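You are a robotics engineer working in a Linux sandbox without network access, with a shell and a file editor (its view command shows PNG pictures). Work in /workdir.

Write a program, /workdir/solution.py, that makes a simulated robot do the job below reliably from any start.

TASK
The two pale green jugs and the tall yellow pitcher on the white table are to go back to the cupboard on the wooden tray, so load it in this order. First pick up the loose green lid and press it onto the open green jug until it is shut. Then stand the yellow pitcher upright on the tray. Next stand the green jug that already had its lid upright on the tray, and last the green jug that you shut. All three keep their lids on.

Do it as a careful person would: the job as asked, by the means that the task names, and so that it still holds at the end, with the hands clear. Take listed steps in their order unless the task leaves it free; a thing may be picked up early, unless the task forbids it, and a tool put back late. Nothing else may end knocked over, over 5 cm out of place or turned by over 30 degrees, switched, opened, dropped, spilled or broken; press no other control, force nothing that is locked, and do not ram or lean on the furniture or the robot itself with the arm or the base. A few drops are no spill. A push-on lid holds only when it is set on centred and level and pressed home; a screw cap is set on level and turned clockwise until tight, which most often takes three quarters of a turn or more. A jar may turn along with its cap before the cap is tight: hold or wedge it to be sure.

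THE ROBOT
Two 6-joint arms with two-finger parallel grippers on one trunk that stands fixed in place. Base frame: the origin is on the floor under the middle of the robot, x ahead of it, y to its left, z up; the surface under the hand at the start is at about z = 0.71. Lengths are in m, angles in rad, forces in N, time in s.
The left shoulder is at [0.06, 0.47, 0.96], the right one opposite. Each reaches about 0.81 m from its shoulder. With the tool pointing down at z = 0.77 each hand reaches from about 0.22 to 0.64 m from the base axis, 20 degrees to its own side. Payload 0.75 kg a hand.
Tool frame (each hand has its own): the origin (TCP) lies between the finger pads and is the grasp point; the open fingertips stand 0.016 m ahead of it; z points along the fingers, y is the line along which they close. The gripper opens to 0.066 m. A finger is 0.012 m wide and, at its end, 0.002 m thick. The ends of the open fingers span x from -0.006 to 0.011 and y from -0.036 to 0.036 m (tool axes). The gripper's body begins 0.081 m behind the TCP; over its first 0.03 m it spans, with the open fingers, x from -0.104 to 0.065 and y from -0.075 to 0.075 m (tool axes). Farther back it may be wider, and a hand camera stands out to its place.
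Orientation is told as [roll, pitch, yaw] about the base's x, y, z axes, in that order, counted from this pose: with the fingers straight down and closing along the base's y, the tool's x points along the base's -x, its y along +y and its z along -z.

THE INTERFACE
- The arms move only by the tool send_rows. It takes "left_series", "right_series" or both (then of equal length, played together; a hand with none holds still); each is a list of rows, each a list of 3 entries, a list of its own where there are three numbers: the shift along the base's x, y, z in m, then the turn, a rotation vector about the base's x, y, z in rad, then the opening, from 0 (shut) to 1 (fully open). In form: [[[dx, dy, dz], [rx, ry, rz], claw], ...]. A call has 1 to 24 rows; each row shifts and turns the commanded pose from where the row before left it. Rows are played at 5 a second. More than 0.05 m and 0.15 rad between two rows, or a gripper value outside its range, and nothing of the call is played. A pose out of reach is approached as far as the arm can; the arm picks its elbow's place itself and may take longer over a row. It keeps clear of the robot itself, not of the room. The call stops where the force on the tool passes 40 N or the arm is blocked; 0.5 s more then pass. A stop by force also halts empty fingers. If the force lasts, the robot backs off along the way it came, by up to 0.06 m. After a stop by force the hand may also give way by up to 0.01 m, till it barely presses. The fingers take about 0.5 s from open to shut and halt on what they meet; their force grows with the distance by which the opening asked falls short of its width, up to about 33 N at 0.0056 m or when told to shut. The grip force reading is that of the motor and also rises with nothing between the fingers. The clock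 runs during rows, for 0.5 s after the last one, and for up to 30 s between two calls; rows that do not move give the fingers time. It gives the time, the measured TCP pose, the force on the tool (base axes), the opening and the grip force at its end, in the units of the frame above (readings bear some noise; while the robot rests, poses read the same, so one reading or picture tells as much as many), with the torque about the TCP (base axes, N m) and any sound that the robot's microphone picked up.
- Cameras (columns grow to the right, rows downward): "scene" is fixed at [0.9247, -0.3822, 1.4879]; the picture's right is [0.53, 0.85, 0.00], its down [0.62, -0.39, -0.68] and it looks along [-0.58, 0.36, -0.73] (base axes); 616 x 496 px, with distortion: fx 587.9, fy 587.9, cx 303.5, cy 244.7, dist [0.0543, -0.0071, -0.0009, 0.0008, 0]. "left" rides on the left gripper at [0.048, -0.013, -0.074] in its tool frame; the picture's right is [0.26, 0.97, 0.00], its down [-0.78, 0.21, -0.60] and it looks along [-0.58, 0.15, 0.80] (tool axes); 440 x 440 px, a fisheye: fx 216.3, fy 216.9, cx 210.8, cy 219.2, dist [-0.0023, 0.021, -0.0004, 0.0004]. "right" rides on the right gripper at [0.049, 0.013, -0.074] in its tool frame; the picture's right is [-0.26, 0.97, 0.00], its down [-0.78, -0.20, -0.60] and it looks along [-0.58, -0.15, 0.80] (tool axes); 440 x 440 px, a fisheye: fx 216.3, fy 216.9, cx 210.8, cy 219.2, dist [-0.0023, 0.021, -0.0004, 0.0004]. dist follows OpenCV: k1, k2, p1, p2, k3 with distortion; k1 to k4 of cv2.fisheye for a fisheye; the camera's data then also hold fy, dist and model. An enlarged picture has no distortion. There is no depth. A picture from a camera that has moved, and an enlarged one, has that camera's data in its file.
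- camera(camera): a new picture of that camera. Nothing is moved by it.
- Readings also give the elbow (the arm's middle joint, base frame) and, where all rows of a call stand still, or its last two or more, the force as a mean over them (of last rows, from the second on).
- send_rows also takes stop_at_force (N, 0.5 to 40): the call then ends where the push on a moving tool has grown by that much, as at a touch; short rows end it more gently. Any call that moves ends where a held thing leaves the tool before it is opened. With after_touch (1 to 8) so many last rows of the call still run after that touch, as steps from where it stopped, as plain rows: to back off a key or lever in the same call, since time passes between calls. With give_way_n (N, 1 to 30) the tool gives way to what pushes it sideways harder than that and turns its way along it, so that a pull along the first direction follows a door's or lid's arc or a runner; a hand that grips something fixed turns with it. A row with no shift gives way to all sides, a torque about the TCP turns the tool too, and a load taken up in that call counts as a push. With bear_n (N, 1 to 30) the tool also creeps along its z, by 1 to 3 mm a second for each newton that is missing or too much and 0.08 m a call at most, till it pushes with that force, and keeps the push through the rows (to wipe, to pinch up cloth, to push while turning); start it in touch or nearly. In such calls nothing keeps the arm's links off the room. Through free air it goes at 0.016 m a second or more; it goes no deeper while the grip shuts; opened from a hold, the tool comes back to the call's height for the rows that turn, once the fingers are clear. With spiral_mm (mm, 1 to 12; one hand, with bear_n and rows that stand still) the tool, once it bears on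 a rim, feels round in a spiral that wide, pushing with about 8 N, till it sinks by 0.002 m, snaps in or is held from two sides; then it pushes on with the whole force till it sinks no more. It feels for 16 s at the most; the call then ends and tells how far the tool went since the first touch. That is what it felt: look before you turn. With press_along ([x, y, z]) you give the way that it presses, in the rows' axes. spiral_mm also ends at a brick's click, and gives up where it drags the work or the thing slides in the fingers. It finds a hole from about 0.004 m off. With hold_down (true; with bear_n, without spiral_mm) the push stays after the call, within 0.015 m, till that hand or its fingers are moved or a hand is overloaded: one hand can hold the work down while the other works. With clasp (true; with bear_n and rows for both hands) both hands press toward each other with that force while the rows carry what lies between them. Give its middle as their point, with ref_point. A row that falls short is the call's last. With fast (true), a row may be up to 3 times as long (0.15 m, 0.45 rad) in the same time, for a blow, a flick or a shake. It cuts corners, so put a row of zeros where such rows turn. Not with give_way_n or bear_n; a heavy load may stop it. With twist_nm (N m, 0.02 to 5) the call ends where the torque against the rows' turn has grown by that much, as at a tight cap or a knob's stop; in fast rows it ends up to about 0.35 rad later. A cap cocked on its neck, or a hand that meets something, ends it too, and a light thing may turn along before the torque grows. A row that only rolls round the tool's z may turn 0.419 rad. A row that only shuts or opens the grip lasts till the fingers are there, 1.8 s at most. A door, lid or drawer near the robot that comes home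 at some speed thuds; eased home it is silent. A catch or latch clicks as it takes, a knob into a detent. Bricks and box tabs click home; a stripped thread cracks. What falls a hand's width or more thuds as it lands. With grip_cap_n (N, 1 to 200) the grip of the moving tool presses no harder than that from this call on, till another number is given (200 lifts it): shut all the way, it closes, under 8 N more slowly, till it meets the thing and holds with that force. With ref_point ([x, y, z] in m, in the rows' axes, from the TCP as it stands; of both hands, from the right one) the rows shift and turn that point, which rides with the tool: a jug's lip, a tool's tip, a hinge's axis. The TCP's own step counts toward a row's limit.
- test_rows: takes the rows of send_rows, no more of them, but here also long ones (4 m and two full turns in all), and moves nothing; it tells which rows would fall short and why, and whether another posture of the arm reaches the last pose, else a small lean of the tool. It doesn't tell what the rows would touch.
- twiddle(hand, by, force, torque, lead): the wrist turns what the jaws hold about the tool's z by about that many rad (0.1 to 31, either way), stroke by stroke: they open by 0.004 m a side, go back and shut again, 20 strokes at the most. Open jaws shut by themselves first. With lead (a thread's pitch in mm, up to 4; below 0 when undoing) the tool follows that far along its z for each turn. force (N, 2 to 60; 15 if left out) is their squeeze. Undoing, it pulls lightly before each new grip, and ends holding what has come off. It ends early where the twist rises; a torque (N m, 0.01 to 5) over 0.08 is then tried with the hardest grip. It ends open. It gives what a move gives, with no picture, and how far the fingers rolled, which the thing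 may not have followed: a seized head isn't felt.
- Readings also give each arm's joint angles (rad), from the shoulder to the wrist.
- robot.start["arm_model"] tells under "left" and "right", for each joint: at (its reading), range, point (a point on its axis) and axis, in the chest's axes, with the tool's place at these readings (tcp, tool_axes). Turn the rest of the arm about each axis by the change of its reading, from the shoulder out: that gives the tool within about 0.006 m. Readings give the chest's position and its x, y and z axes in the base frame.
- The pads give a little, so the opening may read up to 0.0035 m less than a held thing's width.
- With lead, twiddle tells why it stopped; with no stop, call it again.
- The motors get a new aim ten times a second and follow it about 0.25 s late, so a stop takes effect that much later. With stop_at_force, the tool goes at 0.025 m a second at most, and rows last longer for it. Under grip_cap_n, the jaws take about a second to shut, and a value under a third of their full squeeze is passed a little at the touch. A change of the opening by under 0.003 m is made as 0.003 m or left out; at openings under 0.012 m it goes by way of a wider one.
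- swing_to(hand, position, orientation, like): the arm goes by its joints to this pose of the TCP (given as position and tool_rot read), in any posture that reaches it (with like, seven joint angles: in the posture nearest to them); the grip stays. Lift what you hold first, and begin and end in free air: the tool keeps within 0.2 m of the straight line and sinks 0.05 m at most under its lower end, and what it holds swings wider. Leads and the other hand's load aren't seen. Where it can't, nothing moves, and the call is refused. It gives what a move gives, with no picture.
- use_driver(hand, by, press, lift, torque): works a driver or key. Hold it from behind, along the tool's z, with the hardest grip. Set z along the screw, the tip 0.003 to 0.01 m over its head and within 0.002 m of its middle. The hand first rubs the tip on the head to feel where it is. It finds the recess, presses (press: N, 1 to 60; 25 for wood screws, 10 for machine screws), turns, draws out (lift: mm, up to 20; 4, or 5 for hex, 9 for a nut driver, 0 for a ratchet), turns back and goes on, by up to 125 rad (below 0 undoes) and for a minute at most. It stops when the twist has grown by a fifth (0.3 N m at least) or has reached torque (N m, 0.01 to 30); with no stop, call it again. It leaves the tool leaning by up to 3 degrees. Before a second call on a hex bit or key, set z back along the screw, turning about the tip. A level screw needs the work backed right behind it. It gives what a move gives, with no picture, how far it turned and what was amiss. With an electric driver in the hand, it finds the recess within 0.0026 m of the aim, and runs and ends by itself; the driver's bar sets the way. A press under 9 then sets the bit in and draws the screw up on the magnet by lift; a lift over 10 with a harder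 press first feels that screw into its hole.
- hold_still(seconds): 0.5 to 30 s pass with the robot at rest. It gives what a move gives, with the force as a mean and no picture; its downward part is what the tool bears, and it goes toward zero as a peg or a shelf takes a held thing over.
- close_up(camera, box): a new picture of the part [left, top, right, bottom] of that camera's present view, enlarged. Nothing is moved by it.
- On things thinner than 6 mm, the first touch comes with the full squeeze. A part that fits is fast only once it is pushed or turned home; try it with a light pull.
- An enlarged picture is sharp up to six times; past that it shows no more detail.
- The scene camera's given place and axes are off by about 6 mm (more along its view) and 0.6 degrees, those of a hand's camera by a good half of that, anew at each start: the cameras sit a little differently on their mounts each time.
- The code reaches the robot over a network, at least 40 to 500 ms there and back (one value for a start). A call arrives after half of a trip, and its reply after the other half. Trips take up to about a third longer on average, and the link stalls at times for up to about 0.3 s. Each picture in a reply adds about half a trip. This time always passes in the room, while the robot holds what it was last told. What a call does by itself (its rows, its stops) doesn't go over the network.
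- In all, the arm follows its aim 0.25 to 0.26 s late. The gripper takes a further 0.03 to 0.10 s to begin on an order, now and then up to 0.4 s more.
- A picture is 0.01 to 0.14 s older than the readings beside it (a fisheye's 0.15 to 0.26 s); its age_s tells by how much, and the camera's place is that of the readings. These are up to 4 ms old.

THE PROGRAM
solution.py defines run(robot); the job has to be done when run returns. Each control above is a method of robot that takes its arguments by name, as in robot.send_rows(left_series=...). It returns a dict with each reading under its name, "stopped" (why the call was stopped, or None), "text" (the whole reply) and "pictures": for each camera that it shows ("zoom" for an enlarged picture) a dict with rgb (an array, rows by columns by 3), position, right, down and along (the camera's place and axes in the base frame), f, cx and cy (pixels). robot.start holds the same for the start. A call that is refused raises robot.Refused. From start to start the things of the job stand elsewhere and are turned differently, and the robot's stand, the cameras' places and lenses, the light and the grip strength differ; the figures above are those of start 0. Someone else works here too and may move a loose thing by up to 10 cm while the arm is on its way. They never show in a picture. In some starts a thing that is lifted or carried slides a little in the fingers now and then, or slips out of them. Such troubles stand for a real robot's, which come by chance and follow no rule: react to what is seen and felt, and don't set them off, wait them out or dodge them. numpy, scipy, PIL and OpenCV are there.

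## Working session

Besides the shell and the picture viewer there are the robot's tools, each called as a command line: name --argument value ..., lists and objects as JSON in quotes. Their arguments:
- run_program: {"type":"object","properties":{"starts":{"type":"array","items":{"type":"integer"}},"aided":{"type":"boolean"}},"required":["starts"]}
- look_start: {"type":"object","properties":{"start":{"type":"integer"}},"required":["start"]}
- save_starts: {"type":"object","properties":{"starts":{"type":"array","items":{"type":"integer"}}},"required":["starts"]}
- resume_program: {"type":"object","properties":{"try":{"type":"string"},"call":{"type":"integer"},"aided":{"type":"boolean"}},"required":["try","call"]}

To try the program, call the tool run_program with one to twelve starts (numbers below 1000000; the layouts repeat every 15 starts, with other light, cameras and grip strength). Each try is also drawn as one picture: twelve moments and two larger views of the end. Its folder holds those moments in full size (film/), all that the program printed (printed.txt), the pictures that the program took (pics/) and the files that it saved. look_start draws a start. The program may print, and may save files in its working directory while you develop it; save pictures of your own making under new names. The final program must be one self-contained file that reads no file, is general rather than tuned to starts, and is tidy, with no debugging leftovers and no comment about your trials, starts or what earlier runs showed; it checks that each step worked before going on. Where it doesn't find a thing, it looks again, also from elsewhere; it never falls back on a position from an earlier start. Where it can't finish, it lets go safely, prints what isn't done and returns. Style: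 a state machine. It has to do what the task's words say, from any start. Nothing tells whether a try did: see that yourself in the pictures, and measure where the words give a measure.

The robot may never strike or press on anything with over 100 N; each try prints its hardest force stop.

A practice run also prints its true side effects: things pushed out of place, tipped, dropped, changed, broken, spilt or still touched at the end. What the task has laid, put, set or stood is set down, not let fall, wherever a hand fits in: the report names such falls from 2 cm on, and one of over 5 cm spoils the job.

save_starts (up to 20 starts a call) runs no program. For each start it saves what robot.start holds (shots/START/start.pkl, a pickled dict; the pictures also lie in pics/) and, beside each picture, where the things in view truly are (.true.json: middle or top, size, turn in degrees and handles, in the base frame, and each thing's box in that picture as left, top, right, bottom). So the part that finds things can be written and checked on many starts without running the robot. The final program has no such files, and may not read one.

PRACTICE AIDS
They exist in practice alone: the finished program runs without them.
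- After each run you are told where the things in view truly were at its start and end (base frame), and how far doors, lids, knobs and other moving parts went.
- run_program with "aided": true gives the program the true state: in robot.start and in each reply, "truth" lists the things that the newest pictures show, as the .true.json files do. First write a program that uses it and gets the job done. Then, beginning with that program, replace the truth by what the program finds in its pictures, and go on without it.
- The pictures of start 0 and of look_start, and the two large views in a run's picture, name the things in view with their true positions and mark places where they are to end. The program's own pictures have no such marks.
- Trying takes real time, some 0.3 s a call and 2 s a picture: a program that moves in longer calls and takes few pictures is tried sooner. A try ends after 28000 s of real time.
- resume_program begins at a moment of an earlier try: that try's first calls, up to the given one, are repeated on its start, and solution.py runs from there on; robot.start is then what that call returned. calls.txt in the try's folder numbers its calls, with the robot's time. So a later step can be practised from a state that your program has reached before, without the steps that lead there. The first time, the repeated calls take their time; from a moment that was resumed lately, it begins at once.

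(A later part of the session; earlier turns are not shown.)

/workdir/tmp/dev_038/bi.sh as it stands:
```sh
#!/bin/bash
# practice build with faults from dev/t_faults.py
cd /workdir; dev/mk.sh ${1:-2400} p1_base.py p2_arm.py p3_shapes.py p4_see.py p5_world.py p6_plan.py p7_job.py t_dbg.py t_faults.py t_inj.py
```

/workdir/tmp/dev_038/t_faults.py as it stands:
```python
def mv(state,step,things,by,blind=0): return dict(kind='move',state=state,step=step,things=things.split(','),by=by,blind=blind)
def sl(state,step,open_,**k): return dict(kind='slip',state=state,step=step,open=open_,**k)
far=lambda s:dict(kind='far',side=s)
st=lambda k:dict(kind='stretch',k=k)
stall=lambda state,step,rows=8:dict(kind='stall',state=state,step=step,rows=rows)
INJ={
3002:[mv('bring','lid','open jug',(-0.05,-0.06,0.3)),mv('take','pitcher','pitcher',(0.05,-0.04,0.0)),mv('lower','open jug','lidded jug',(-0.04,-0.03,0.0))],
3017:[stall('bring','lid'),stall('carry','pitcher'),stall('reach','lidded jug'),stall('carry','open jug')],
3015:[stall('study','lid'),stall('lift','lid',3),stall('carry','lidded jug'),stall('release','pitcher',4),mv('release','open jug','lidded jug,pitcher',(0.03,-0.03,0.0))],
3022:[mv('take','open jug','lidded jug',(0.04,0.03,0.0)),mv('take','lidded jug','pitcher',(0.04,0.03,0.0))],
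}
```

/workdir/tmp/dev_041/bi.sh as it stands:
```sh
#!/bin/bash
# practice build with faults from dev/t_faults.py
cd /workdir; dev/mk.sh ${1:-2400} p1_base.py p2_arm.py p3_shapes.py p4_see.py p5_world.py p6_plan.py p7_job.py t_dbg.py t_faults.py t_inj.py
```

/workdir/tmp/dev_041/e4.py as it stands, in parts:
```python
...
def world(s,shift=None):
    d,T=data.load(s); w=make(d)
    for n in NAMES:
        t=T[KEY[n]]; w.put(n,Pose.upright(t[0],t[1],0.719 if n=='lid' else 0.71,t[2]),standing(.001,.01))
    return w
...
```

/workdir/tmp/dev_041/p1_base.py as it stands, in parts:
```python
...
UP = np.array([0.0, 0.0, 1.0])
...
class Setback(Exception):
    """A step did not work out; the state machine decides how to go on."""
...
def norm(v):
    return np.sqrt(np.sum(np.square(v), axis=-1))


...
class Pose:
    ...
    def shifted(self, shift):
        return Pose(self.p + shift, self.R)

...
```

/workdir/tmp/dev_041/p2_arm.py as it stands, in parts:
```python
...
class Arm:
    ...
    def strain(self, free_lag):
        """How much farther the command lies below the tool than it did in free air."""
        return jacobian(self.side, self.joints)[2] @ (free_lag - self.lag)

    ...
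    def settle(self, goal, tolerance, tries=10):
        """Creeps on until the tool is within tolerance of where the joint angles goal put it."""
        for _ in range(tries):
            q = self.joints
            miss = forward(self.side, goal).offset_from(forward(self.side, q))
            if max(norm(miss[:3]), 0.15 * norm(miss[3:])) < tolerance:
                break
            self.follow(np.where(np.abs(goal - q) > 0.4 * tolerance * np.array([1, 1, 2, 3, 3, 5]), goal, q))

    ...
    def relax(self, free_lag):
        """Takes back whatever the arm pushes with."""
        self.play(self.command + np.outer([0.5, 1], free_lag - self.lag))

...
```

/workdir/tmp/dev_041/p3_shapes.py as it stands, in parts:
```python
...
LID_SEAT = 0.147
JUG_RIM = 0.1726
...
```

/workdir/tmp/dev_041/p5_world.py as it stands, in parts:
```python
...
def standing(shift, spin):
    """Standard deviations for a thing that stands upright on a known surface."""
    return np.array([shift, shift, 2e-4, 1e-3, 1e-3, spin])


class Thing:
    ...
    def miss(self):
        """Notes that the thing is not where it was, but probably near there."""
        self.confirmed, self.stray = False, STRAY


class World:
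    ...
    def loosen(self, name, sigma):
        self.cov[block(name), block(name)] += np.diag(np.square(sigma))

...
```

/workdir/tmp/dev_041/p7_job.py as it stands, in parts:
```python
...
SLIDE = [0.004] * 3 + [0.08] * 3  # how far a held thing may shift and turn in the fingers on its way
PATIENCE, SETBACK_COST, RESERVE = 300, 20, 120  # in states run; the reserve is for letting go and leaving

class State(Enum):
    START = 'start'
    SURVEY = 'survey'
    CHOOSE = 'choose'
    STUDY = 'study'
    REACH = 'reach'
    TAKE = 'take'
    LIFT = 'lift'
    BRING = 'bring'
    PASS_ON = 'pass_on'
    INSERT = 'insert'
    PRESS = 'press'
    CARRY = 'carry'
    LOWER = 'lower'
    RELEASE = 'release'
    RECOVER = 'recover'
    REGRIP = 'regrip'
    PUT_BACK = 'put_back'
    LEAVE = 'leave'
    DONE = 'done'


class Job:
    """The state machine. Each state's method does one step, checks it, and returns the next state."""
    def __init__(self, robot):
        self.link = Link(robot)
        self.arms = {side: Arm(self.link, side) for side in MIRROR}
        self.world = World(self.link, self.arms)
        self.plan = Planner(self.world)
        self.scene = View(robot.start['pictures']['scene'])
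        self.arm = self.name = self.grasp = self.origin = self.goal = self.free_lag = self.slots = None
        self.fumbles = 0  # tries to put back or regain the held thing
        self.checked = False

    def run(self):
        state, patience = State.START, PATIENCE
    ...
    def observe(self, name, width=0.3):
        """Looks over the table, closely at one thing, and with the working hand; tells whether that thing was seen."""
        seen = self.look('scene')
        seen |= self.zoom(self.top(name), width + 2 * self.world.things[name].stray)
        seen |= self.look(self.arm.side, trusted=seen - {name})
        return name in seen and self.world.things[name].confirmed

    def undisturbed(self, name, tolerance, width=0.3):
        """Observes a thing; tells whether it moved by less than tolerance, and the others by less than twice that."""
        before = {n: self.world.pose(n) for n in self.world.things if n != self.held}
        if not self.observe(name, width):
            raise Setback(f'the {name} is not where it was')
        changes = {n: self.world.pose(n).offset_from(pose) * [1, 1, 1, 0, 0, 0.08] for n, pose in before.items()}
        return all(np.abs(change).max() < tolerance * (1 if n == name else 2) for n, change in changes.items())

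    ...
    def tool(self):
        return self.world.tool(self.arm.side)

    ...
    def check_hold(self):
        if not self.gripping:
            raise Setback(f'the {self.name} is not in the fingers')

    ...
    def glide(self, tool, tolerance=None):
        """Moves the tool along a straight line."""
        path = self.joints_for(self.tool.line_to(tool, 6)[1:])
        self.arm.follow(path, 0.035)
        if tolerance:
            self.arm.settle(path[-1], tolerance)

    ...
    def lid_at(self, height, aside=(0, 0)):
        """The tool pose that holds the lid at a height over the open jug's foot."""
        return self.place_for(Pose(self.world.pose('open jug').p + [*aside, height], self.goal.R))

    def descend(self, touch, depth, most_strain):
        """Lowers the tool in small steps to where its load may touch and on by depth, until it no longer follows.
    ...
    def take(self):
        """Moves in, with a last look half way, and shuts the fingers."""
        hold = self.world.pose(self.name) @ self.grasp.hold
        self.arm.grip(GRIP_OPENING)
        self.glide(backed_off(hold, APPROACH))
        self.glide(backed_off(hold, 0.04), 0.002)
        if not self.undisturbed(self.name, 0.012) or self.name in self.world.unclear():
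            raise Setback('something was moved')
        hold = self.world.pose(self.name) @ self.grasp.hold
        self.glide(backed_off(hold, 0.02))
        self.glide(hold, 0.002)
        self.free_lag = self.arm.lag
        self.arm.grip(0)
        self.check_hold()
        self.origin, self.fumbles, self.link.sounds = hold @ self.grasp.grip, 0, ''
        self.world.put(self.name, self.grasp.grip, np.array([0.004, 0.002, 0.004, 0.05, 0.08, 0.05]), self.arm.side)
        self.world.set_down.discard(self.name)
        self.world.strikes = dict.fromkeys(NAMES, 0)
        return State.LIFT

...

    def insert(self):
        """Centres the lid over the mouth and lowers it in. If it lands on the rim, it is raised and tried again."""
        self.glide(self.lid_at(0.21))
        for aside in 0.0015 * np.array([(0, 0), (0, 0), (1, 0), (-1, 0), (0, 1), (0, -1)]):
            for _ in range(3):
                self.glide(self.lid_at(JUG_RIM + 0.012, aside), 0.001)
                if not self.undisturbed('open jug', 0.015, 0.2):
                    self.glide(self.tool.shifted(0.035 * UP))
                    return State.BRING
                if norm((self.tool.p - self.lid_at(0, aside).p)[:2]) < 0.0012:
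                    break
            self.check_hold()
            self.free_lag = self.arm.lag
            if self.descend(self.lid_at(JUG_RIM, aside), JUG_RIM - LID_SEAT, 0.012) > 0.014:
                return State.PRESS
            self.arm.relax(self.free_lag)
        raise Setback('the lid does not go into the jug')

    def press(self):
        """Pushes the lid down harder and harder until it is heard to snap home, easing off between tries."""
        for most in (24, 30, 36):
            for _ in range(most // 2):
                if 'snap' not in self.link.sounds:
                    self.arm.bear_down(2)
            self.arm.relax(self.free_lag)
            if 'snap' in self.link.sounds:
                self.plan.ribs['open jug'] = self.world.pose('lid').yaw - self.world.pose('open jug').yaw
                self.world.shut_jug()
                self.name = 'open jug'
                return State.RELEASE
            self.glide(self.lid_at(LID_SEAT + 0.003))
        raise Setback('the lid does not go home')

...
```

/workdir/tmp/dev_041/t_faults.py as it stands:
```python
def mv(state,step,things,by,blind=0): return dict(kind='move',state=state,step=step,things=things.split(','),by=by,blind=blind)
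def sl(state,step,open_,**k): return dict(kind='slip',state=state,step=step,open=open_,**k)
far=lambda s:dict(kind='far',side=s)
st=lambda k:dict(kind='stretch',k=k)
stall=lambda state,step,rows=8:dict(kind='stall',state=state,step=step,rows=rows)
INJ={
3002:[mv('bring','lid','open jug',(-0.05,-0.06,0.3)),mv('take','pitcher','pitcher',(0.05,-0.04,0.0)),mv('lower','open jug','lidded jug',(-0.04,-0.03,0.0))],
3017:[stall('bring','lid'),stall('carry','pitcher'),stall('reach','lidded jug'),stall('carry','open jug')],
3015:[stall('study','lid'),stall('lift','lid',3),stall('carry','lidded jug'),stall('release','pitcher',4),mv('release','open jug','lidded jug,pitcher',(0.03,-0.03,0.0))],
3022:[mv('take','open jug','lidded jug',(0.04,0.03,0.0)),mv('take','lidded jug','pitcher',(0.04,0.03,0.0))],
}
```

```bash
cd /workdir; python3 - <<'E'
import sys; sys.path.insert(0,'dev'); from ed import sub
sub('p2_arm.py',('''        """Creeps on until the tool is within tolerance of where the joint angles goal put it."""
        for _ in range(tries):''','''        """Creeps on until the tool is within tolerance of where the joint angles goal put it, or rests on something."""
        first_lag = self.lag
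        for _ in range(tries):'''),
("0.15 * norm(miss[3:])) < tolerance:","0.15 * norm(miss[3:])) < tolerance or self.strain(first_lag) > 0.02:"))
sub('p7_job.py',
("    INSERT = 'insert'\n","    INSERT = 'insert'\n    WITHDRAW = 'withdraw'\n"),
("PATIENCE, SETBACK_COST","""PIVOT = [0.002] * 3 + [0.05, 0.25, 0.05]  # the same for a lid that has met the rim: it tips about the fingers' line
AIMS = 0.0015 * np.array([(0, 0), (0, 0), (0, 0), (1, 0), (-1, 0), (0, 1), (0, -1)])  # for the lid, try by try
PATIENCE, SETBACK_COST"""),
("        self.checked = False\n\n    def run","        self.landings = 0  # times the lid has landed on the rim\n        self.checked = False\n\n    def run"),
("        self.origin, self.fumbles, self.link.sounds = hold @ self.grasp.grip, 0, ''\n","        self.origin, self.fumbles, self.landings, self.link.sounds = hold @ self.grasp.grip, 0, 0, ''\n"),
(("    def insert(self):","    def press(self):"),'''    def insert(self):
        """Centres the lid over the mouth and lowers it; checks that it went in and has not landed on the rim."""
        aside = AIMS[self.landings % len(AIMS)]
        self.glide(self.lid_at(0.21))
        for _ in range(3):
            self.glide(self.lid_at(JUG_RIM + 0.012, aside), 0.001)
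            if not self.undisturbed('open jug', 0.015, 0.2):
                self.glide(self.tool.shifted(0.035 * UP))
                return State.BRING
            if norm((self.tool.p - self.lid_at(0, aside).p)[:2]) < 0.0012:
                break
        self.check_hold()
        self.free_lag = self.arm.lag
        depth = self.descend(self.lid_at(JUG_RIM, aside), JUG_RIM - LID_SEAT, 0.012)
        return State.PRESS if depth > 0.02 or 'snap' in self.link.sounds else State.WITHDRAW

    def withdraw(self):
        """Lifts the lid clear of the rim, and looks how far it has tipped in the fingers and pushed the jug."""
        self.landings += 1
        self.arm.relax(self.free_lag)
        self.glide(self.tool.shifted(0.05 * UP))
        self.check_hold()
        self.world.loosen('lid', PIVOT)
        self.world.loosen('open jug', standing(0.003, 0.05))
        if not self.observe('lid', 0.2) or self.landings >= len(AIMS):
            raise Setback('the lid does not go into the jug')
        return State.BRING

'''))
open('dev/t_inj.py','a').write('''
_d3=Job.descend
def _desc3(self,touch,*a):
    for x in FAULTS:
        if x['kind']=='aim' and not x.get('done') and CUR['state']=='insert':
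            x['done']=1; print('   INJECT',x); touch=touch.shifted(self.tool.R@np.array([*x['by'],0])*[1e-3,1e-3,0]); break
    return _d3(self,touch,*a)
Job.descend=_desc3
_ch=Job.choose
def _ch2(self):
    if any(x['kind']=='lidonly' for x in FAULTS) and 'lid' not in self.world.shapes: return State.LEAVE
    return _ch(self)
Job.choose=_ch2
''')
open('dev/t_faults.py','w').write('''aim=lambda *b:[dict(kind='aim',by=x) for x in b]+[dict(kind='lidonly')]
INJ={
142857:aim((3,0),(3,0)),
3002:aim((-3,0),(0,3)),
3017:aim((2.5,2.5),(-4,0)),
3015:aim((-2.5,2.5),(0,-4)),
3022:aim((5,0),(2.5,-2.5)),
5007:aim((-5,0),(-2.5,-2.5)),
5012:aim((0,3),(3,0),(-3,0)),
271516:aim((2,0),(2,0),(2,0)),
}
''')
E
dev/bi.sh
```

```text
built
```

run_program --starts '[142857,3002,3017,3015,3022,5007,5012,271516]' --aided true

```text
start 142857: the program ran to its end; ended at 134 s after 118 calls; force stops 0; side effects: none; picture: runs/042_start142857/film.png
truly, at the start (base frame, m): jug middle [0.43, -0.333, 0.797], turned -90.0 degrees; pitcher middle [0.639, -0.323, 0.826], turned -90.0 degrees; tray top [0.54, -0.103, 0.719], turned 0.0 degrees; jug middle [0.414, 0.158, 0.797], turned 8.0 degrees; jug lid middle [0.411, 0.177, 0.882], turned 8.0 degrees; jug lid middle [0.48, -0.103, 0.745], turned -90.0 degrees; pitcher lid middle [0.66, -0.323, 0.938], turned -90.0 degrees; wooden tray middle [0.54, -0.103, 0.741], turned 0.0 degrees
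truly, at the end (base frame, m): jug middle [0.425, -0.334, 0.797], turned -91.0 degrees; pitcher middle [0.639, -0.323, 0.826], turned -90.0 degrees; tray top [0.54, -0.103, 0.719], turned 0.0 degrees; jug middle [0.414, 0.158, 0.797], turned 8.0 degrees; jug lid middle [0.444, -0.335, 0.882], turned -68.0 degrees
Not done: stand the pitcher on the tray
Not done: stand the jug that had its lid on the tray
Not done: stand the jug that was open on the tray

start 3002: the program ran to its end; ended at 185 s after 134 calls; force stops 0; side effects: none; picture: runs/042_start3002/film.png
truly, at the start (base frame, m): jug middle [0.338, -0.14, 0.797], turned -135.0 degrees; pitcher middle [0.493, -0.281, 0.826], turned -135.0 degrees; tray top [0.578, -0.055, 0.719], turned -45.0 degrees; jug middle [0.661, 0.242, 0.797], turned -34.0 degrees; pitcher lid middle [0.508, -0.295, 0.938], turned -135.0 degrees; jug lid middle [0.536, -0.013, 0.745], turned -135.0 degrees
truly, at the end (base frame, m): jug middle [0.344, -0.143, 0.797], turned -137.0 degrees; pitcher middle [0.493, -0.281, 0.826], turned -135.0 degrees; tray top [0.578, -0.055, 0.719], turned -45.0 degrees; jug middle [0.661, 0.242, 0.797], turned -34.0 degrees; pitcher lid middle [0.508, -0.295, 0.938], turned -135.0 degrees
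Not done: stand the pitcher on the tray
Not done: stand the jug that had its lid on the tray
Not done: stand the jug that was open on the tray

start 3017: the program ran to its end; ended at 172 s after 145 calls; force stops 0; side effects: none; picture: runs/042_start3017/film.png
truly, at the start (base frame, m): jug middle [0.338, -0.14, 0.797], turned -135.0 degrees; pitcher middle [0.493, -0.281, 0.826], turned -135.0 degrees; tray top [0.578, -0.055, 0.719], turned -45.0 degrees; jug middle [0.662, 0.242, 0.797], turned -34.0 degrees; pitcher lid middle [0.508, -0.296, 0.938], turned -135.0 degrees; jug lid middle [0.536, -0.013, 0.745], turned -135.0 degrees; jug lid middle [0.672, 0.258, 0.882], turned -34.0 degrees; wooden tray middle [0.578, -0.055, 0.741], turned -45.0 degrees
truly, at the end (base frame, m): jug middle [0.337, -0.139, 0.797], turned -135.0 degrees; pitcher middle [0.493, -0.281, 0.826], turned -135.0 degrees; tray top [0.578, -0.055, 0.719], turned -45.0 degrees; jug middle [0.662, 0.242, 0.797], turned -34.0 degrees; pitcher lid middle [0.508, -0.296, 0.938], turned -135.0 degrees
Not done: stand the pitcher on the tray
Not done: stand the jug that had its lid on the tray
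Not done: stand the jug that was open on the tray

start 3015: the program ran to its end; ended at 131 s after 113 calls; force stops 0; side effects: none; picture: runs/042_start3015/film.png
truly, at the start (base frame, m): jug middle [0.381, -0.235, 0.797], turned -90.0 degrees; pitcher middle [0.589, -0.225, 0.826], turned -90.0 degrees; tray top [0.49, -0.005, 0.719], turned 0.0 degrees; jug middle [0.349, 0.243, 0.797], turned 164.0 degrees; jug lid middle [0.344, 0.224, 0.882], turned 164.0 degrees; jug lid middle [0.43, -0.005, 0.745], turned -90.0 degrees; wooden tray middle [0.49, -0.005, 0.741], turned 0.0 degrees; pitcher lid middle [0.61, -0.225, 0.938], turned -90.0 degrees
truly, at the end (base frame, m): jug middle [0.389, -0.228, 0.797], turned -91.0 degrees; pitcher middle [0.589, -0.225, 0.826], turned -90.0 degrees; tray top [0.49, -0.005, 0.719], turned 0.0 degrees; jug middle [0.349, 0.243, 0.797], turned 164.0 degrees; jug lid middle [0.344, 0.224, 0.882], turned 164.0 degrees; jug lid middle [0.409, -0.228, 0.882], turned -53.0 degrees
Not done: stand the pitcher on the tray
Not done: stand the jug that had its lid on the tray
Not done: stand the jug that was open on the tray

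start 3022: the program ran to its end; ended at 166 s after 135 calls; force stops 0; side effects: none; picture: runs/042_start3022/film.png
truly, at the start (base frame, m): jug middle [0.302, -0.095, 0.797], turned -135.0 degrees; pitcher middle [0.456, -0.235, 0.826], turned -135.0 degrees; tray top [0.542, -0.01, 0.719], turned -45.0 degrees; jug middle [0.611, 0.333, 0.797], turned 129.0 degrees; pitcher lid middle [0.471, -0.25, 0.938], turned -135.0 degrees; jug lid middle [0.596, 0.32, 0.882], turned 129.0 degrees; jug lid middle [0.499, 0.033, 0.745], turned -135.0 degrees; wooden tray middle [0.542, -0.01, 0.741], turned -45.0 degrees
truly, at the end (base frame, m): jug middle [0.303, -0.096, 0.797], turned -134.0 degrees; pitcher middle [0.456, -0.235, 0.826], turned -135.0 degrees; tray top [0.542, -0.01, 0.719], turned -45.0 degrees; jug middle [0.611, 0.333, 0.797], turned 129.0 degrees; pitcher lid middle [0.471, -0.25, 0.938], turned -135.0 degrees
Not done: stand the pitcher on the tray
Not done: stand the jug that had its lid on the tray
Not done: stand the jug that was open on the tray

start 5007: the program ran to its end; ended at 224 s after 207 calls; force stops 0; side effects: none; picture: runs/042_start5007/film.png
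truly, at the start (base frame, m): jug middle [0.431, -0.333, 0.797], turned -90.0 degrees; pitcher middle [0.639, -0.323, 0.826], turned -90.0 degrees; tray top [0.54, -0.103, 0.719], turned 0.0 degrees; jug middle [0.414, 0.158, 0.797], turned 8.0 degrees; jug lid middle [0.411, 0.177, 0.882], turned 8.0 degrees; jug lid middle [0.48, -0.103, 0.745], turned -90.0 degrees; pitcher lid middle [0.66, -0.323, 0.938], turned -90.0 degrees; wooden tray middle [0.54, -0.103, 0.741], turned 0.0 degrees
truly, at the end (base frame, m): jug middle [0.437, -0.333, 0.797], turned -89.0 degrees; pitcher middle [0.639, -0.323, 0.826], turned -90.0 degrees; tray top [0.54, -0.103, 0.719], turned 0.0 degrees; jug middle [0.414, 0.158, 0.797], turned 8.0 degrees; jug lid middle [0.456, -0.333, 0.882], turned -64.0 degrees
insert: the open jug is not where it was
Not done: stand the pitcher on the tray
Not done: stand the jug that had its lid on the tray
Not done: stand the jug that was open on the tray

start 5012: the program ran to its end; ended at 224 s after 140 calls; force stops 0; side effects: none; picture: runs/042_start5012/film.png
truly, at the start (base frame, m): jug middle [0.338, -0.14, 0.797], turned -135.0 degrees; pitcher middle [0.493, -0.281, 0.826], turned -135.0 degrees; tray top [0.578, -0.055, 0.719], turned -45.0 degrees; jug middle [0.661, 0.242, 0.797], turned -34.0 degrees; pitcher lid middle [0.508, -0.295, 0.938], turned -135.0 degrees; jug lid middle [0.536, -0.013, 0.745], turned -135.0 degrees; wooden tray middle [0.578, -0.055, 0.741], turned -45.0 degrees
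truly, at the end (base frame, m): jug middle [0.342, -0.143, 0.797], turned -134.0 degrees; pitcher middle [0.493, -0.281, 0.826], turned -135.0 degrees; tray top [0.578, -0.055, 0.719], turned -45.0 degrees; jug middle [0.661, 0.242, 0.797], turned -34.0 degrees; pitcher lid middle [0.508, -0.295, 0.938], turned -135.0 degrees
Not done: stand the pitcher on the tray
Not done: stand the jug that had its lid on the tray
Not done: stand the jug that was open on the tray

start 271516: the program ran to its end; ended at 117 s after 79 calls; force stops 0; side effects: none; picture: runs/042_start271516/film.png
truly, at the start (base frame, m): jug middle [0.431, -0.374, 0.797], turned -90.0 degrees; pitcher middle [0.639, -0.364, 0.826], turned -90.0 degrees; tray top [0.54, -0.144, 0.719], turned 0.0 degrees; jug middle [0.402, 0.113, 0.797], turned 146.0 degrees; jug lid middle [0.391, 0.097, 0.882], turned 146.0 degrees; jug lid middle [0.48, -0.144, 0.745], turned -90.0 degrees; pitcher lid middle [0.66, -0.364, 0.938], turned -90.0 degrees; wooden tray middle [0.54, -0.144, 0.741], turned 0.0 degrees
truly, at the end (base frame, m): jug middle [0.425, -0.373, 0.797], turned -91.0 degrees; pitcher middle [0.639, -0.364, 0.826], turned -90.0 degrees; tray top [0.54, -0.144, 0.719], turned 0.0 degrees; jug middle [0.402, 0.113, 0.797], turned 146.0 degrees; jug lid middle [0.444, -0.374, 0.882], turned -73.0 degrees
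Not done: stand the pitcher on the tray
Not done: stand the jug that had its lid on the tray
Not done: stand the jug that was open on the tray
```

```bash
cd /workdir; cp tmp/final_039.py solution.py; cat > dev/li.sh <<'E'
#!/bin/bash
# the lid's part of the logs, last picture of each look only
for d in /workdir/runs/$1_start${2:-*}; do echo "== ${d##*/}"; awk '/^INSERT/{f=1} /^LEAVE/{exit} f' $d/log.txt | sed -E 's/ [+-][PTJ]\??(\([^)]*\))?//g; s/ call [0-9]+ t [0-9]+ w.*//; s/\{.kind.: .aim., .by.: (\([^)]*\)).*/\1/' | grep -v "scene" | awk '{printf "%s%s", (/^[A-Za-z]/?"\n":""), $0}' | sed -E 's/  +/ /g; s/o[0-9]{3} (left|right) [0-9.]+s//g' | cut -c1-230; echo; done
E
chmod +x dev/li.sh; dev/li.sh 042
```

```text
== 042_start142857

INSERT lid  +L(-2.3 8.0 z-0.4 t0.4/1.0 -4) +O(-2.0 8.5 0)  +L(-2.0 8.0 z0.1 t0.4/1.0 -5) +O(-2.0 8.5 -0) INJECT (3, 0) descend below 2.6 strain 12.1
WITHDRAW lid  +L(-4.4 7.7 z-1.1 t3.5/5.0 -4) -O
BRING lid  +L(-2.9 7.3 z-0.1 t1.0/2.0 -2) +O(-2.4 8.5 -0)
INSERT lid  +L(-0.4 9.0 z0.5 t0.7/1.0 -2) +O(-1.9 8.9 -0)  +L(-1.1 8.5 z-1.1 t0.3/1.0 -2) +O(-1.7 9.0 -0) INJECT (3, 0) descend below 25.3 strain 7.7
PRESS lid heard snap call 110 t 122.5
RELEASE open jug  +O(-1.1 7.5 1)

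== 042_start271516

INSERT lid  +L(1.7 1.4 z-1.0 t0.6/1.0 -8) +O(1.2 2.5 -1) INJECT (2, 0) descend below 26.2 strain 8.5
PRESS lid heard snap call 71 t 104.0
RELEASE open jug  +O(2.0 1.7 0)

== 042_start3002

INSERT lid  +L(3.0 -0.3 z-0.9 t0.2/0.0 -7) +O(5.3 -0.5 -1) INJECT (-3, 0) descend below 4.9 strain 16.1
WITHDRAW lid  +L(5.3 -1.7 z-2.3 t5.0/5.0 -7) -O
BRING lid  +L(4.7 -0.6 z-1.3 t0.7/1.0 -7) +O(4.8 -0.3 -1)
INSERT lid  +L(3.7 -0.4 z-0.7 t0.3/1.0 -6) +O(4.8 -0.2 -1) INJECT (0, 3) descend below 4.9 strain 13.3
WITHDRAW lid  +L(4.7 1.1 z-2.1 t1.5/1.0 -7) +O(5.1 -0.1 -1)
BRING lid  +L(3.3 -0.4 z-0.8 t2.5/3.0 -4) -O
INSERT lid  +L(4.4 -0.2 z0.3 t0.1/1.0 -4) +O(5.1 0.5 -0) descend below 26.1 strain 5.2
PRESS lid heard snap call 125 t 166.8
RELEASE open jug  +O(5.0 0.5 1)

== 042_start3015

INSERT lid  +L(4.8 1.1 z-0.1 t0.4/1.0 -7) +O(4.2 1.8 -1) INJECT (-2.5, 2.5) descend below 13.0 strain 12.1
WITHDRAW lid  +L(8.7 5.5 z-1.1 t13.1/13.0 -8) +O(4.0 1.8 -1)
BRING lid  +L(4.6 1.6 z-0.6 t1.0/0.0 -7) +O(4.0 1.7 -1)
INSERT lid  +L(4.7 1.4 z-0.3 t0.8/1.0 -8) -O INJECT (0, -4) descend below 25.0 strain 2.6
PRESS lid heard snap call 105 t 119.4
RELEASE open jug  +O(6.3 2.0 0)

== 042_start3017

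INSERT lid  +L(-1.4 -0.4 z0.2 t0.7/0.0 -7) +O(-1.4 -0.7 -0) INJECT (2.5, 2.5) descend below 2.4 strain 12.7
WITHDRAW lid  +L(-1.1 1.1 z-1.5 t1.5/2.0 -7) -O
BRING lid  +L(-1.4 0.7 z-1.6 t0.1/0.0 -6) -O
INSERT lid  +L(-1.6 -0.5 z-1.3 t0.7/1.0 -7) +O(-1.8 -1.0 -11) INJECT (-4, 0) descend below 0.8 strain 20.6
WITHDRAW lid  +L(-1.6 -0.7 z-1.7 t1.0/0.0 -7) -O
BRING lid  +L(-1.0 -0.3 z-0.2 t0.3/0.0 -6) -O
INSERT lid  +L(-1.7 0.2 z-1.0 t0.2/1.0 -7) +O(-1.8 -0.7 -12) descend below 25.7 strain 3.7
PRESS lid heard snap call 136 t 156.0
RELEASE open jug  +O(-0.9 -1.5 -15)

== 042_start3022

INSERT lid  +L(-2.7 -1.6 z0.4 t0.6/1.0 -5) +O(-2.4 -1.4 -1) INJECT (5, 0) descend below 1.9 strain 10.6
WITHDRAW lid  +L(-2.7 -0.0 z-1.1 t3.2/3.0 -7) +O(-2.2 -1.7 -9)
BRING lid  +L(-2.9 -1.3 z0.1 t0.6/0.0 -6) +O(-2.3 -1.6 -9)
INSERT lid  +L(-2.3 -1.3 z-0.7 t0.9/1.0 -6) +O(-2.1 -1.6 -10) INJECT (2.5, -2.5) descend below 2.1 strain 13.9
WITHDRAW lid  +L(-4.3 -0.8 z-2.0 t1.8/2.0 -6) +O(-2.2 -1.2 -8)
BRING lid  +L(-2.6 -1.0 z1.1 t0.7/0.0 -7) +O(-1.9 -1.3 -8)
INSERT lid  +L(-2.4 -2.0 z0.9 t1.1/1.0 -6) +O(-1.8 -1.3 -9) descend below 26.1 strain 0.3
PRESS lid heard snap call 126 t 150.8
RELEASE open jug  +O(-1.7 -1.7 -12)

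== 042_start5007

INSERT lid  +L(13.7 -5.7 z-0.6 t0.8/1.0 -6) +O(13.2 -5.5 0) INJECT (-5, 0) descend below 12.2 strain 17.2
WITHDRAW lid  +L(18.7 -2.8 z-0.8 t13.1/12.0 -6) +O(13.0 -5.7 -1)
BRING lid  +L(12.4 -5.5 z-0.8 t2.3/1.0 -6) +O(12.4 -5.5 -1)
INSERT lid  +L(11.7 -4.6 z-1.3 t0.6/3.0 -5) -O INJECT (-2.5, -2.5) descend below 11.5 strain 12.7
WITHDRAW lid  +L(13.4 -5.6 z-1.8 t5.3/4.0 -4) -O
BRING lid  +L(13.7 -6.3 z-0.2 t1.9/1.0 -5) +O(11.8 -5.3 -1)
INSERT lid  +L(11.5 -4.9 z0.4 t1.9/3.0 -5) -O
insert: the open jug is not where it was
RECOVER lid
PUT_BACK lid
LOWER lid  +L(15.0 -7.4 z-0.9 t1.5/1.0 -5) -O  +L(14.9 -6.7 z-0.6 t1.0/2.0 -5) -O descend below 0.1 strain 7.6
RELEASE lid  +L(12.2 -4.6 -3) -O
CHOOSE lid
STUDY lid grasp right 1 lean 15 d skew 0 rib v -0.0  +L(12.1 -4.7 -4) +O(10.5 -2.9 -0)  +L(12.1 -4.9 -3) -O
REACH lid grasp right 1 lean 15 d skew 0 rib v -0.0  +L(12.1 -4.5 -8) +O(9.8 -3.1 -0)  +L(11.7 -4.1 -7) -O
TAKE lid  +L(11.6 -4.2 -5) -O
LIFT lid  +L(11.1 -4.1 z-1.3 t0.7/0.0 -5) -O
BRING lid  +L(11.9 -2.1 z-0.4 t1.3/1.0 -7) +O(9.9 -3.0 -0)
INSERT lid  +L(10.0 -2.8 z0.2 t1.2/1.0 -6) +O(9.7 -2.9 0) descend below 24.6 strain 4.5
PRESS lid heard snap call 199 t 213.3
RELEASE open jug  +O(10.2 -3.6 0)

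== 042_start5012

INSERT lid  +L(-2.7 -7.8 z1.4 t0.5/0.0 -5) +O(-2.4 -6.6 -1) INJECT (0, 3) descend below 2.7 strain 18.1
WITHDRAW lid  +L(-2.7 -5.4 z-2.5 t1.4/2.0 -6) +O(-2.8 -6.1 -5)
BRING lid  +L(-2.3 -6.3 z-0.5 t0.3/0.0 -5) +O(-3.0 -6.4 -5)
INSERT lid  +L(-3.6 -5.6 z-2.2 t0.5/0.0 -5) +O(-2.9 -6.3 -5) INJECT (3, 0) descend below 1.9 strain 9.6
WITHDRAW lid  +L(-3.3 -5.0 z-2.8 t2.5/3.0 -5) +O(-3.5 -6.4 -6)
BRING lid  +L(-2.6 -9.2 z1.9 t1.5/1.0 -6) -O
INSERT lid  +L(-2.7 -5.4 z-1.9 t0.2/0.0 -6) +O(-3.4 -6.1 -2) INJECT (-3, 0) descend below 24.8 strain 2.6
PRESS lid heard snap call 131 t 203.4
RELEASE open jug  +O(-2.4 -6.9 -1)
```

```bash
cd /workdir; for s in 3017 3022; do awk '/^INSERT/{f=1} /^LEAVE/{exit} f' runs/042_start$s/log.txt | sed -E 's/ [+-][PTJ]\??(\([^)]*\))?//g' | head -22 | cut -c1-110; done;  awk '/^WITHDRAW/{c++} c>=2{f=1} /^RECOVER/{exit} f' runs/042_start5007/log.txt | sed -E 's/ [+-][PTJ]\??(\([^)]*\))?//g' | cut -c1-110
```

```text
INSERT lid call 47 t 72 w 0.0093
  o028 scene 0.5s +L(-2.0 -0.4 z-0.2 t0.6/0.0 -7) +O(-1.7 -0.8 -1)
  o029 scene 0.4s +L(-1.7 -1.7 z1.1 t0.7/0.0 -7) +O(-1.6 -0.6 -0)
  o030 left 0.4s +L(-1.4 -0.4 z0.2 t0.7/0.0 -7) +O(-1.4 -0.7 -0)
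   INJECT {'kind': 'aim', 'by': (2.5, 2.5), 'done': 1}
   descend below 2.4 strain 12.7
WITHDRAW lid call 62 t 88 w 0.0093
  o031 scene 0.4s +L(-1.4 0.2 z-0.6 t0.9/2.0 -7) +O(-3.1 -0.8 -10)
  o032 scene 0.3s +L(-1.4 -0.6 z0.6 t1.1/2.0 -7) +O(-2.5 -0.7 -11)
  o033 left 0.3s +L(-1.1 1.1 z-1.5 t1.5/2.0 -7) -O
BRING lid call 67 t 91 w 0.0093
  o034 scene 0.4s +L(-1.4 -3.1 z1.6 t1.9/0.0 -7) +O(-2.4 -0.6 -11)
  o035 scene 0.3s +L(-1.0 -2.0 z2.4 t1.0/0.0 -7) +O(-2.3 -0.6 -11)
  o036 left 0.3s +L(-1.4 0.7 z-1.6 t0.1/0.0 -6) -O
INSERT lid call 71 t 95 w 0.0093
  o037 scene 0.4s +L(-1.7 -0.3 z-0.4 t0.9/1.0 -7) +O(-2.2 -1.0 -11)
  o038 scene 0.4s +L(-1.5 -1.3 z-0.4 t0.9/1.0 -7) +O(-2.0 -1.0 -11)
  o039 left 0.3s +L(-1.6 -0.5 z-1.3 t0.7/1.0 -7) +O(-1.8 -1.0 -11)
   INJECT {'kind': 'aim', 'by': (-4, 0), 'done': 1}
   descend below 0.8 strain 20.6
WITHDRAW lid call 97 t 120 w 0.0093
  o040 scene 0.4s +L(-1.3 -1.9 z0.9 t1.9/0.0 -8) +O(-3.1 -0.9 -11)
INSERT lid call 44 t 68 w 0.0094
  o025 scene 0.5s +L(-2.1 -1.9 z0.2 t0.5/1.0 -6) +O(-2.7 -1.5 -1)
  o026 scene 0.4s +L(-1.8 -3.1 z1.1 t0.7/1.0 -6) +O(-2.5 -1.4 -1)
  o027 left 0.7s +L(-2.7 -1.6 z0.4 t0.6/1.0 -5) +O(-2.4 -1.4 -1)
   INJECT {'kind': 'aim', 'by': (5, 0), 'done': 1}
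   descend below 1.9 strain 10.6
WITHDRAW lid call 59 t 85 w 0.0094
  o028 scene 0.5s +L(-2.0 -0.5 z-0.3 t3.1/3.0 -7) +O(-3.1 -1.6 -9)
  o029 scene 0.4s +L(-1.9 -1.4 z0.0 t3.0/3.0 -7) +O(-2.6 -1.5 -9)
  o030 left 0.6s +L(-2.7 -0.0 z-1.1 t3.2/3.0 -7) +O(-2.2 -1.7 -9)
BRING lid call 64 t 88 w 0.0094
  o031 scene 0.4s +L(-2.0 -2.9 z1.0 t1.2/0.0 -7) +O(-2.5 -1.6 -9)
  o032 scene 0.4s +L(-1.8 -4.3 z2.5 t1.3/0.0 -7) +O(-2.4 -1.5 -9)
  o033 left 0.6s +L(-2.9 -1.3 z0.1 t0.6/0.0 -6) +O(-2.3 -1.6 -9)
INSERT lid call 68 t 93 w 0.0094
  o034 scene 0.4s +L(-2.0 -1.8 z-0.6 t0.6/1.0 -6) +O(-2.4 -1.6 -10)
  o035 scene 0.4s +L(-1.5 -3.1 z0.3 t1.1/1.0 -6) +O(-2.2 -1.6 -10)
  o036 left 0.5s +L(-2.3 -1.3 z-0.7 t0.9/1.0 -6) +O(-2.1 -1.6 -10)
   INJECT {'kind': 'aim', 'by': (2.5, -2.5), 'done': 1}
   descend below 2.1 strain 13.9
WITHDRAW lid call 94 t 120 w 0.0094
  o037 scene 0.4s +L(-2.5 -0.8 z-1.2 t2.6/2.0 -6) +O(-3.1 -1.1 -8)
WITHDRAW lid call 94 t 108 w 0.0111
  o037 scene 0.4s +L(17.1 -5.3 z0.6 t7.3/4.0 -5) +O(15.4 -4.7 -1)
  o038 scene 0.5s +L(15.8 -5.9 z0.4 t5.9/4.0 -4) +O(12.4 -5.1 -1)
  o039 right 0.3s +L(13.4 -5.6 z-1.8 t5.3/4.0 -4) -O
BRING lid call 99 t 111 w 0.0096
  o040 scene 0.4s +L(14.2 -5.9 z-0.2 t2.4/1.0 -5) +O(13.0 -5.0 -1)
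  o041 scene 0.3s +L(16.3 -6.5 z0.1 t3.9/1.0 -6) +O(12.6 -5.1 -1)
  o042 right 0.4s +L(13.7 -6.3 z-0.2 t1.9/1.0 -5) +O(11.8 -5.3 -1)
INSERT lid call 103 t 114 w 0.0092
  o043 scene 0.4s +L(12.6 -6.1 z-0.2 t0.3/3.0 -5) -O
  o044 scene 0.3s +L(13.4 -4.5 z1.0 t1.5/3.0 -5) -O
  o045 right 0.3s +L(11.5 -4.9 z0.4 t1.9/3.0 -5) -O
insert: the open jug is not where it was
```

```bash
cd /workdir; python3 - <<'E'
import sys; sys.path.insert(0,'dev'); from ed import sub
sub('p7_job.py',("        self.world.loosen('open jug', standing(0.003, 0.05))\n        if not self.observe('lid'","        self.world.loosen('open jug', standing(0.003, 0))\n        if not self.observe('lid'"))
open('dev/t_faults.py','w').write('''aim=lambda *b:[dict(kind='aim',by=x) for x in b]
INJ={
142857:aim((4,0),(5,1),(5,-1)),
3017:aim((2.5,2.5),(-4,0)),
3022:aim((0,6),(0,6),(0,6),(0,6),(0,6),(0,6),(0,6)),
5007:aim((-5,0),(-5,0)),
3015:aim((-7,0),(7,0)),
6002:aim((4,3),(-4,-3)),
}
''')
E
dev/bi.sh
```

```text
built
```

run_program --starts '[142857,3017,3022,5007,3015,6002]' --aided true

```text
start 142857: the program ran to its end; ended at 457 s after 333 calls; force stops 0; side effects: none; picture: runs/043_start142857/film.png
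truly, at the start (base frame, m): jug middle [0.43, -0.333, 0.797], turned -90.0 degrees; pitcher middle [0.639, -0.323, 0.826], turned -90.0 degrees; tray top [0.54, -0.103, 0.719], turned 0.0 degrees; jug middle [0.414, 0.158, 0.797], turned 8.0 degrees; jug lid middle [0.411, 0.177, 0.882], turned 8.0 degrees; jug lid middle [0.48, -0.103, 0.745], turned -90.0 degrees; pitcher lid middle [0.66, -0.323, 0.938], turned -90.0 degrees; wooden tray middle [0.54, -0.103, 0.741], turned 0.0 degrees
truly, at the end (base frame, m): jug middle [0.401, -0.166, 0.806], turned -75.0 degrees; pitcher middle [0.621, -0.148, 0.835], turned -77.0 degrees; tray top [0.54, -0.103, 0.719], turned 0.0 degrees; jug middle [0.504, -0.038, 0.806], turned -102.0 degrees

start 3017: the program ran to its end; ended at 502 s after 381 calls; force stops 0; side effects: none; picture: runs/043_start3017/film.png
truly, at the start (base frame, m): jug middle [0.338, -0.14, 0.797], turned -135.0 degrees; pitcher middle [0.493, -0.281, 0.826], turned -135.0 degrees; tray top [0.578, -0.055, 0.719], turned -45.0 degrees; jug middle [0.662, 0.242, 0.797], turned -34.0 degrees; pitcher lid middle [0.508, -0.296, 0.938], turned -135.0 degrees; jug lid middle [0.536, -0.013, 0.745], turned -135.0 degrees; jug lid middle [0.672, 0.258, 0.882], turned -34.0 degrees; wooden tray middle [0.578, -0.055, 0.741], turned -45.0 degrees
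truly, at the end (base frame, m): jug middle [0.442, 0.002, 0.806], turned -129.0 degrees; pitcher middle [0.603, -0.155, 0.835], turned -76.0 degrees; tray top [0.578, -0.055, 0.719], turned -45.0 degrees; jug middle [0.596, -0.011, 0.806], turned -35.0 degrees

start 3022: the program ran to its end; ended at 657 s after 525 calls; force stops 0; side effects: none; picture: runs/043_start3022/film.png
truly, at the start (base frame, m): jug middle [0.302, -0.095, 0.797], turned -135.0 degrees; pitcher middle [0.456, -0.235, 0.826], turned -135.0 degrees; tray top [0.542, -0.01, 0.719], turned -45.0 degrees; jug middle [0.611, 0.333, 0.797], turned 129.0 degrees; pitcher lid middle [0.471, -0.25, 0.938], turned -135.0 degrees; jug lid middle [0.596, 0.32, 0.882], turned 129.0 degrees; jug lid middle [0.499, 0.033, 0.745], turned -135.0 degrees; wooden tray middle [0.542, -0.01, 0.741], turned -45.0 degrees
truly, at the end (base frame, m): jug middle [0.401, 0.043, 0.806], turned -121.0 degrees; pitcher middle [0.564, -0.11, 0.835], turned -75.0 degrees; tray top [0.542, -0.01, 0.719], turned -45.0 degrees; jug middle [0.583, 0.06, 0.806], turned 127.0 degrees
withdraw: the lid does not go into the jug

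start 5007: the program ran to its end; ended at 725 s after 423 calls; force stops 0; side effects: jug tipped; picture: runs/043_start5007/film.png
truly, at the start (base frame, m): jug middle [0.431, -0.333, 0.797], turned -90.0 degrees; pitcher middle [0.639, -0.323, 0.826], turned -90.0 degrees; tray top [0.54, -0.103, 0.719], turned 0.0 degrees; jug middle [0.414, 0.158, 0.797], turned 8.0 degrees; jug lid middle [0.411, 0.177, 0.882], turned 8.0 degrees; jug lid middle [0.48, -0.103, 0.745], turned -90.0 degrees; pitcher lid middle [0.66, -0.323, 0.938], turned -90.0 degrees; wooden tray middle [0.54, -0.103, 0.741], turned 0.0 degrees
truly, at the end (base frame, m): jug middle [-0.349, -0.332, 0.04], turned -111.0 degrees; pitcher middle [0.639, -0.323, 0.826], turned -90.0 degrees; tray top [0.54, -0.103, 0.719], turned 0.0 degrees; jug middle [0.414, 0.158, 0.797], turned 8.0 degrees
bring: the open jug is not where it was
survey: could not make out the open jug
survey: could not make out the open jug
survey: could not make out the open jug
Not done: press the loose lid onto the open jug
Not done: stand the pitcher on the tray
Not done: stand the jug that had its lid on the tray
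Not done: stand the jug that was open on the tray

start 3015: the program ran to its end; ended at 732 s after 384 calls; force stops 0; side effects: none; picture: runs/043_start3015/film.png
truly, at the start (base frame, m): jug middle [0.381, -0.235, 0.797], turned -90.0 degrees; pitcher middle [0.589, -0.225, 0.826], turned -90.0 degrees; tray top [0.49, -0.005, 0.719], turned 0.0 degrees; jug middle [0.349, 0.243, 0.797], turned 164.0 degrees; jug lid middle [0.344, 0.224, 0.882], turned 164.0 degrees; jug lid middle [0.43, -0.005, 0.745], turned -90.0 degrees; wooden tray middle [0.49, -0.005, 0.741], turned 0.0 degrees; pitcher lid middle [0.61, -0.225, 0.938], turned -90.0 degrees
truly, at the end (base frame, m): jug middle [0.381, -0.236, 0.797], turned -91.0 degrees; pitcher middle [0.589, -0.225, 0.826], turned -90.0 degrees; tray top [0.49, -0.005, 0.719], turned 0.0 degrees; jug middle [0.349, 0.243, 0.797], turned 164.0 degrees; jug lid middle [0.344, 0.224, 0.882], turned 164.0 degrees
bring: the right arm was stopped: stopped in row 10 (right hand): the held thing left the tool; the commanded pose is now the measured one
survey: could not make out the lid
survey: could not make out the lid
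survey: could not make out the lid
Not done: press the loose lid onto the open jug
Not done: stand the pitcher on the tray
Not done: stand the jug that had its lid on the tray
Not done: stand the jug that was open on the tray

start 6002: the program ran to its end; ended at 458 s after 326 calls; force stops 0; side effects: none; picture: runs/043_start6002/film.png
truly, at the start (base frame, m): jug middle [0.338, -0.14, 0.797], turned -135.0 degrees; pitcher middle [0.493, -0.281, 0.826], turned -135.0 degrees; tray top [0.578, -0.055, 0.719], turned -45.0 degrees; jug middle [0.662, 0.242, 0.797], turned -34.0 degrees; pitcher lid middle [0.508, -0.296, 0.938], turned -135.0 degrees; jug lid middle [0.536, -0.013, 0.745], turned -135.0 degrees; wooden tray middle [0.578, -0.055, 0.741], turned -45.0 degrees
truly, at the end (base frame, m): jug middle [0.438, -0.001, 0.806], turned -125.0 degrees; pitcher middle [0.601, -0.156, 0.835], turned -75.0 degrees; tray top [0.578, -0.055, 0.719], turned -45.0 degrees; jug middle [0.596, -0.012, 0.806], turned -33.0 degrees
```

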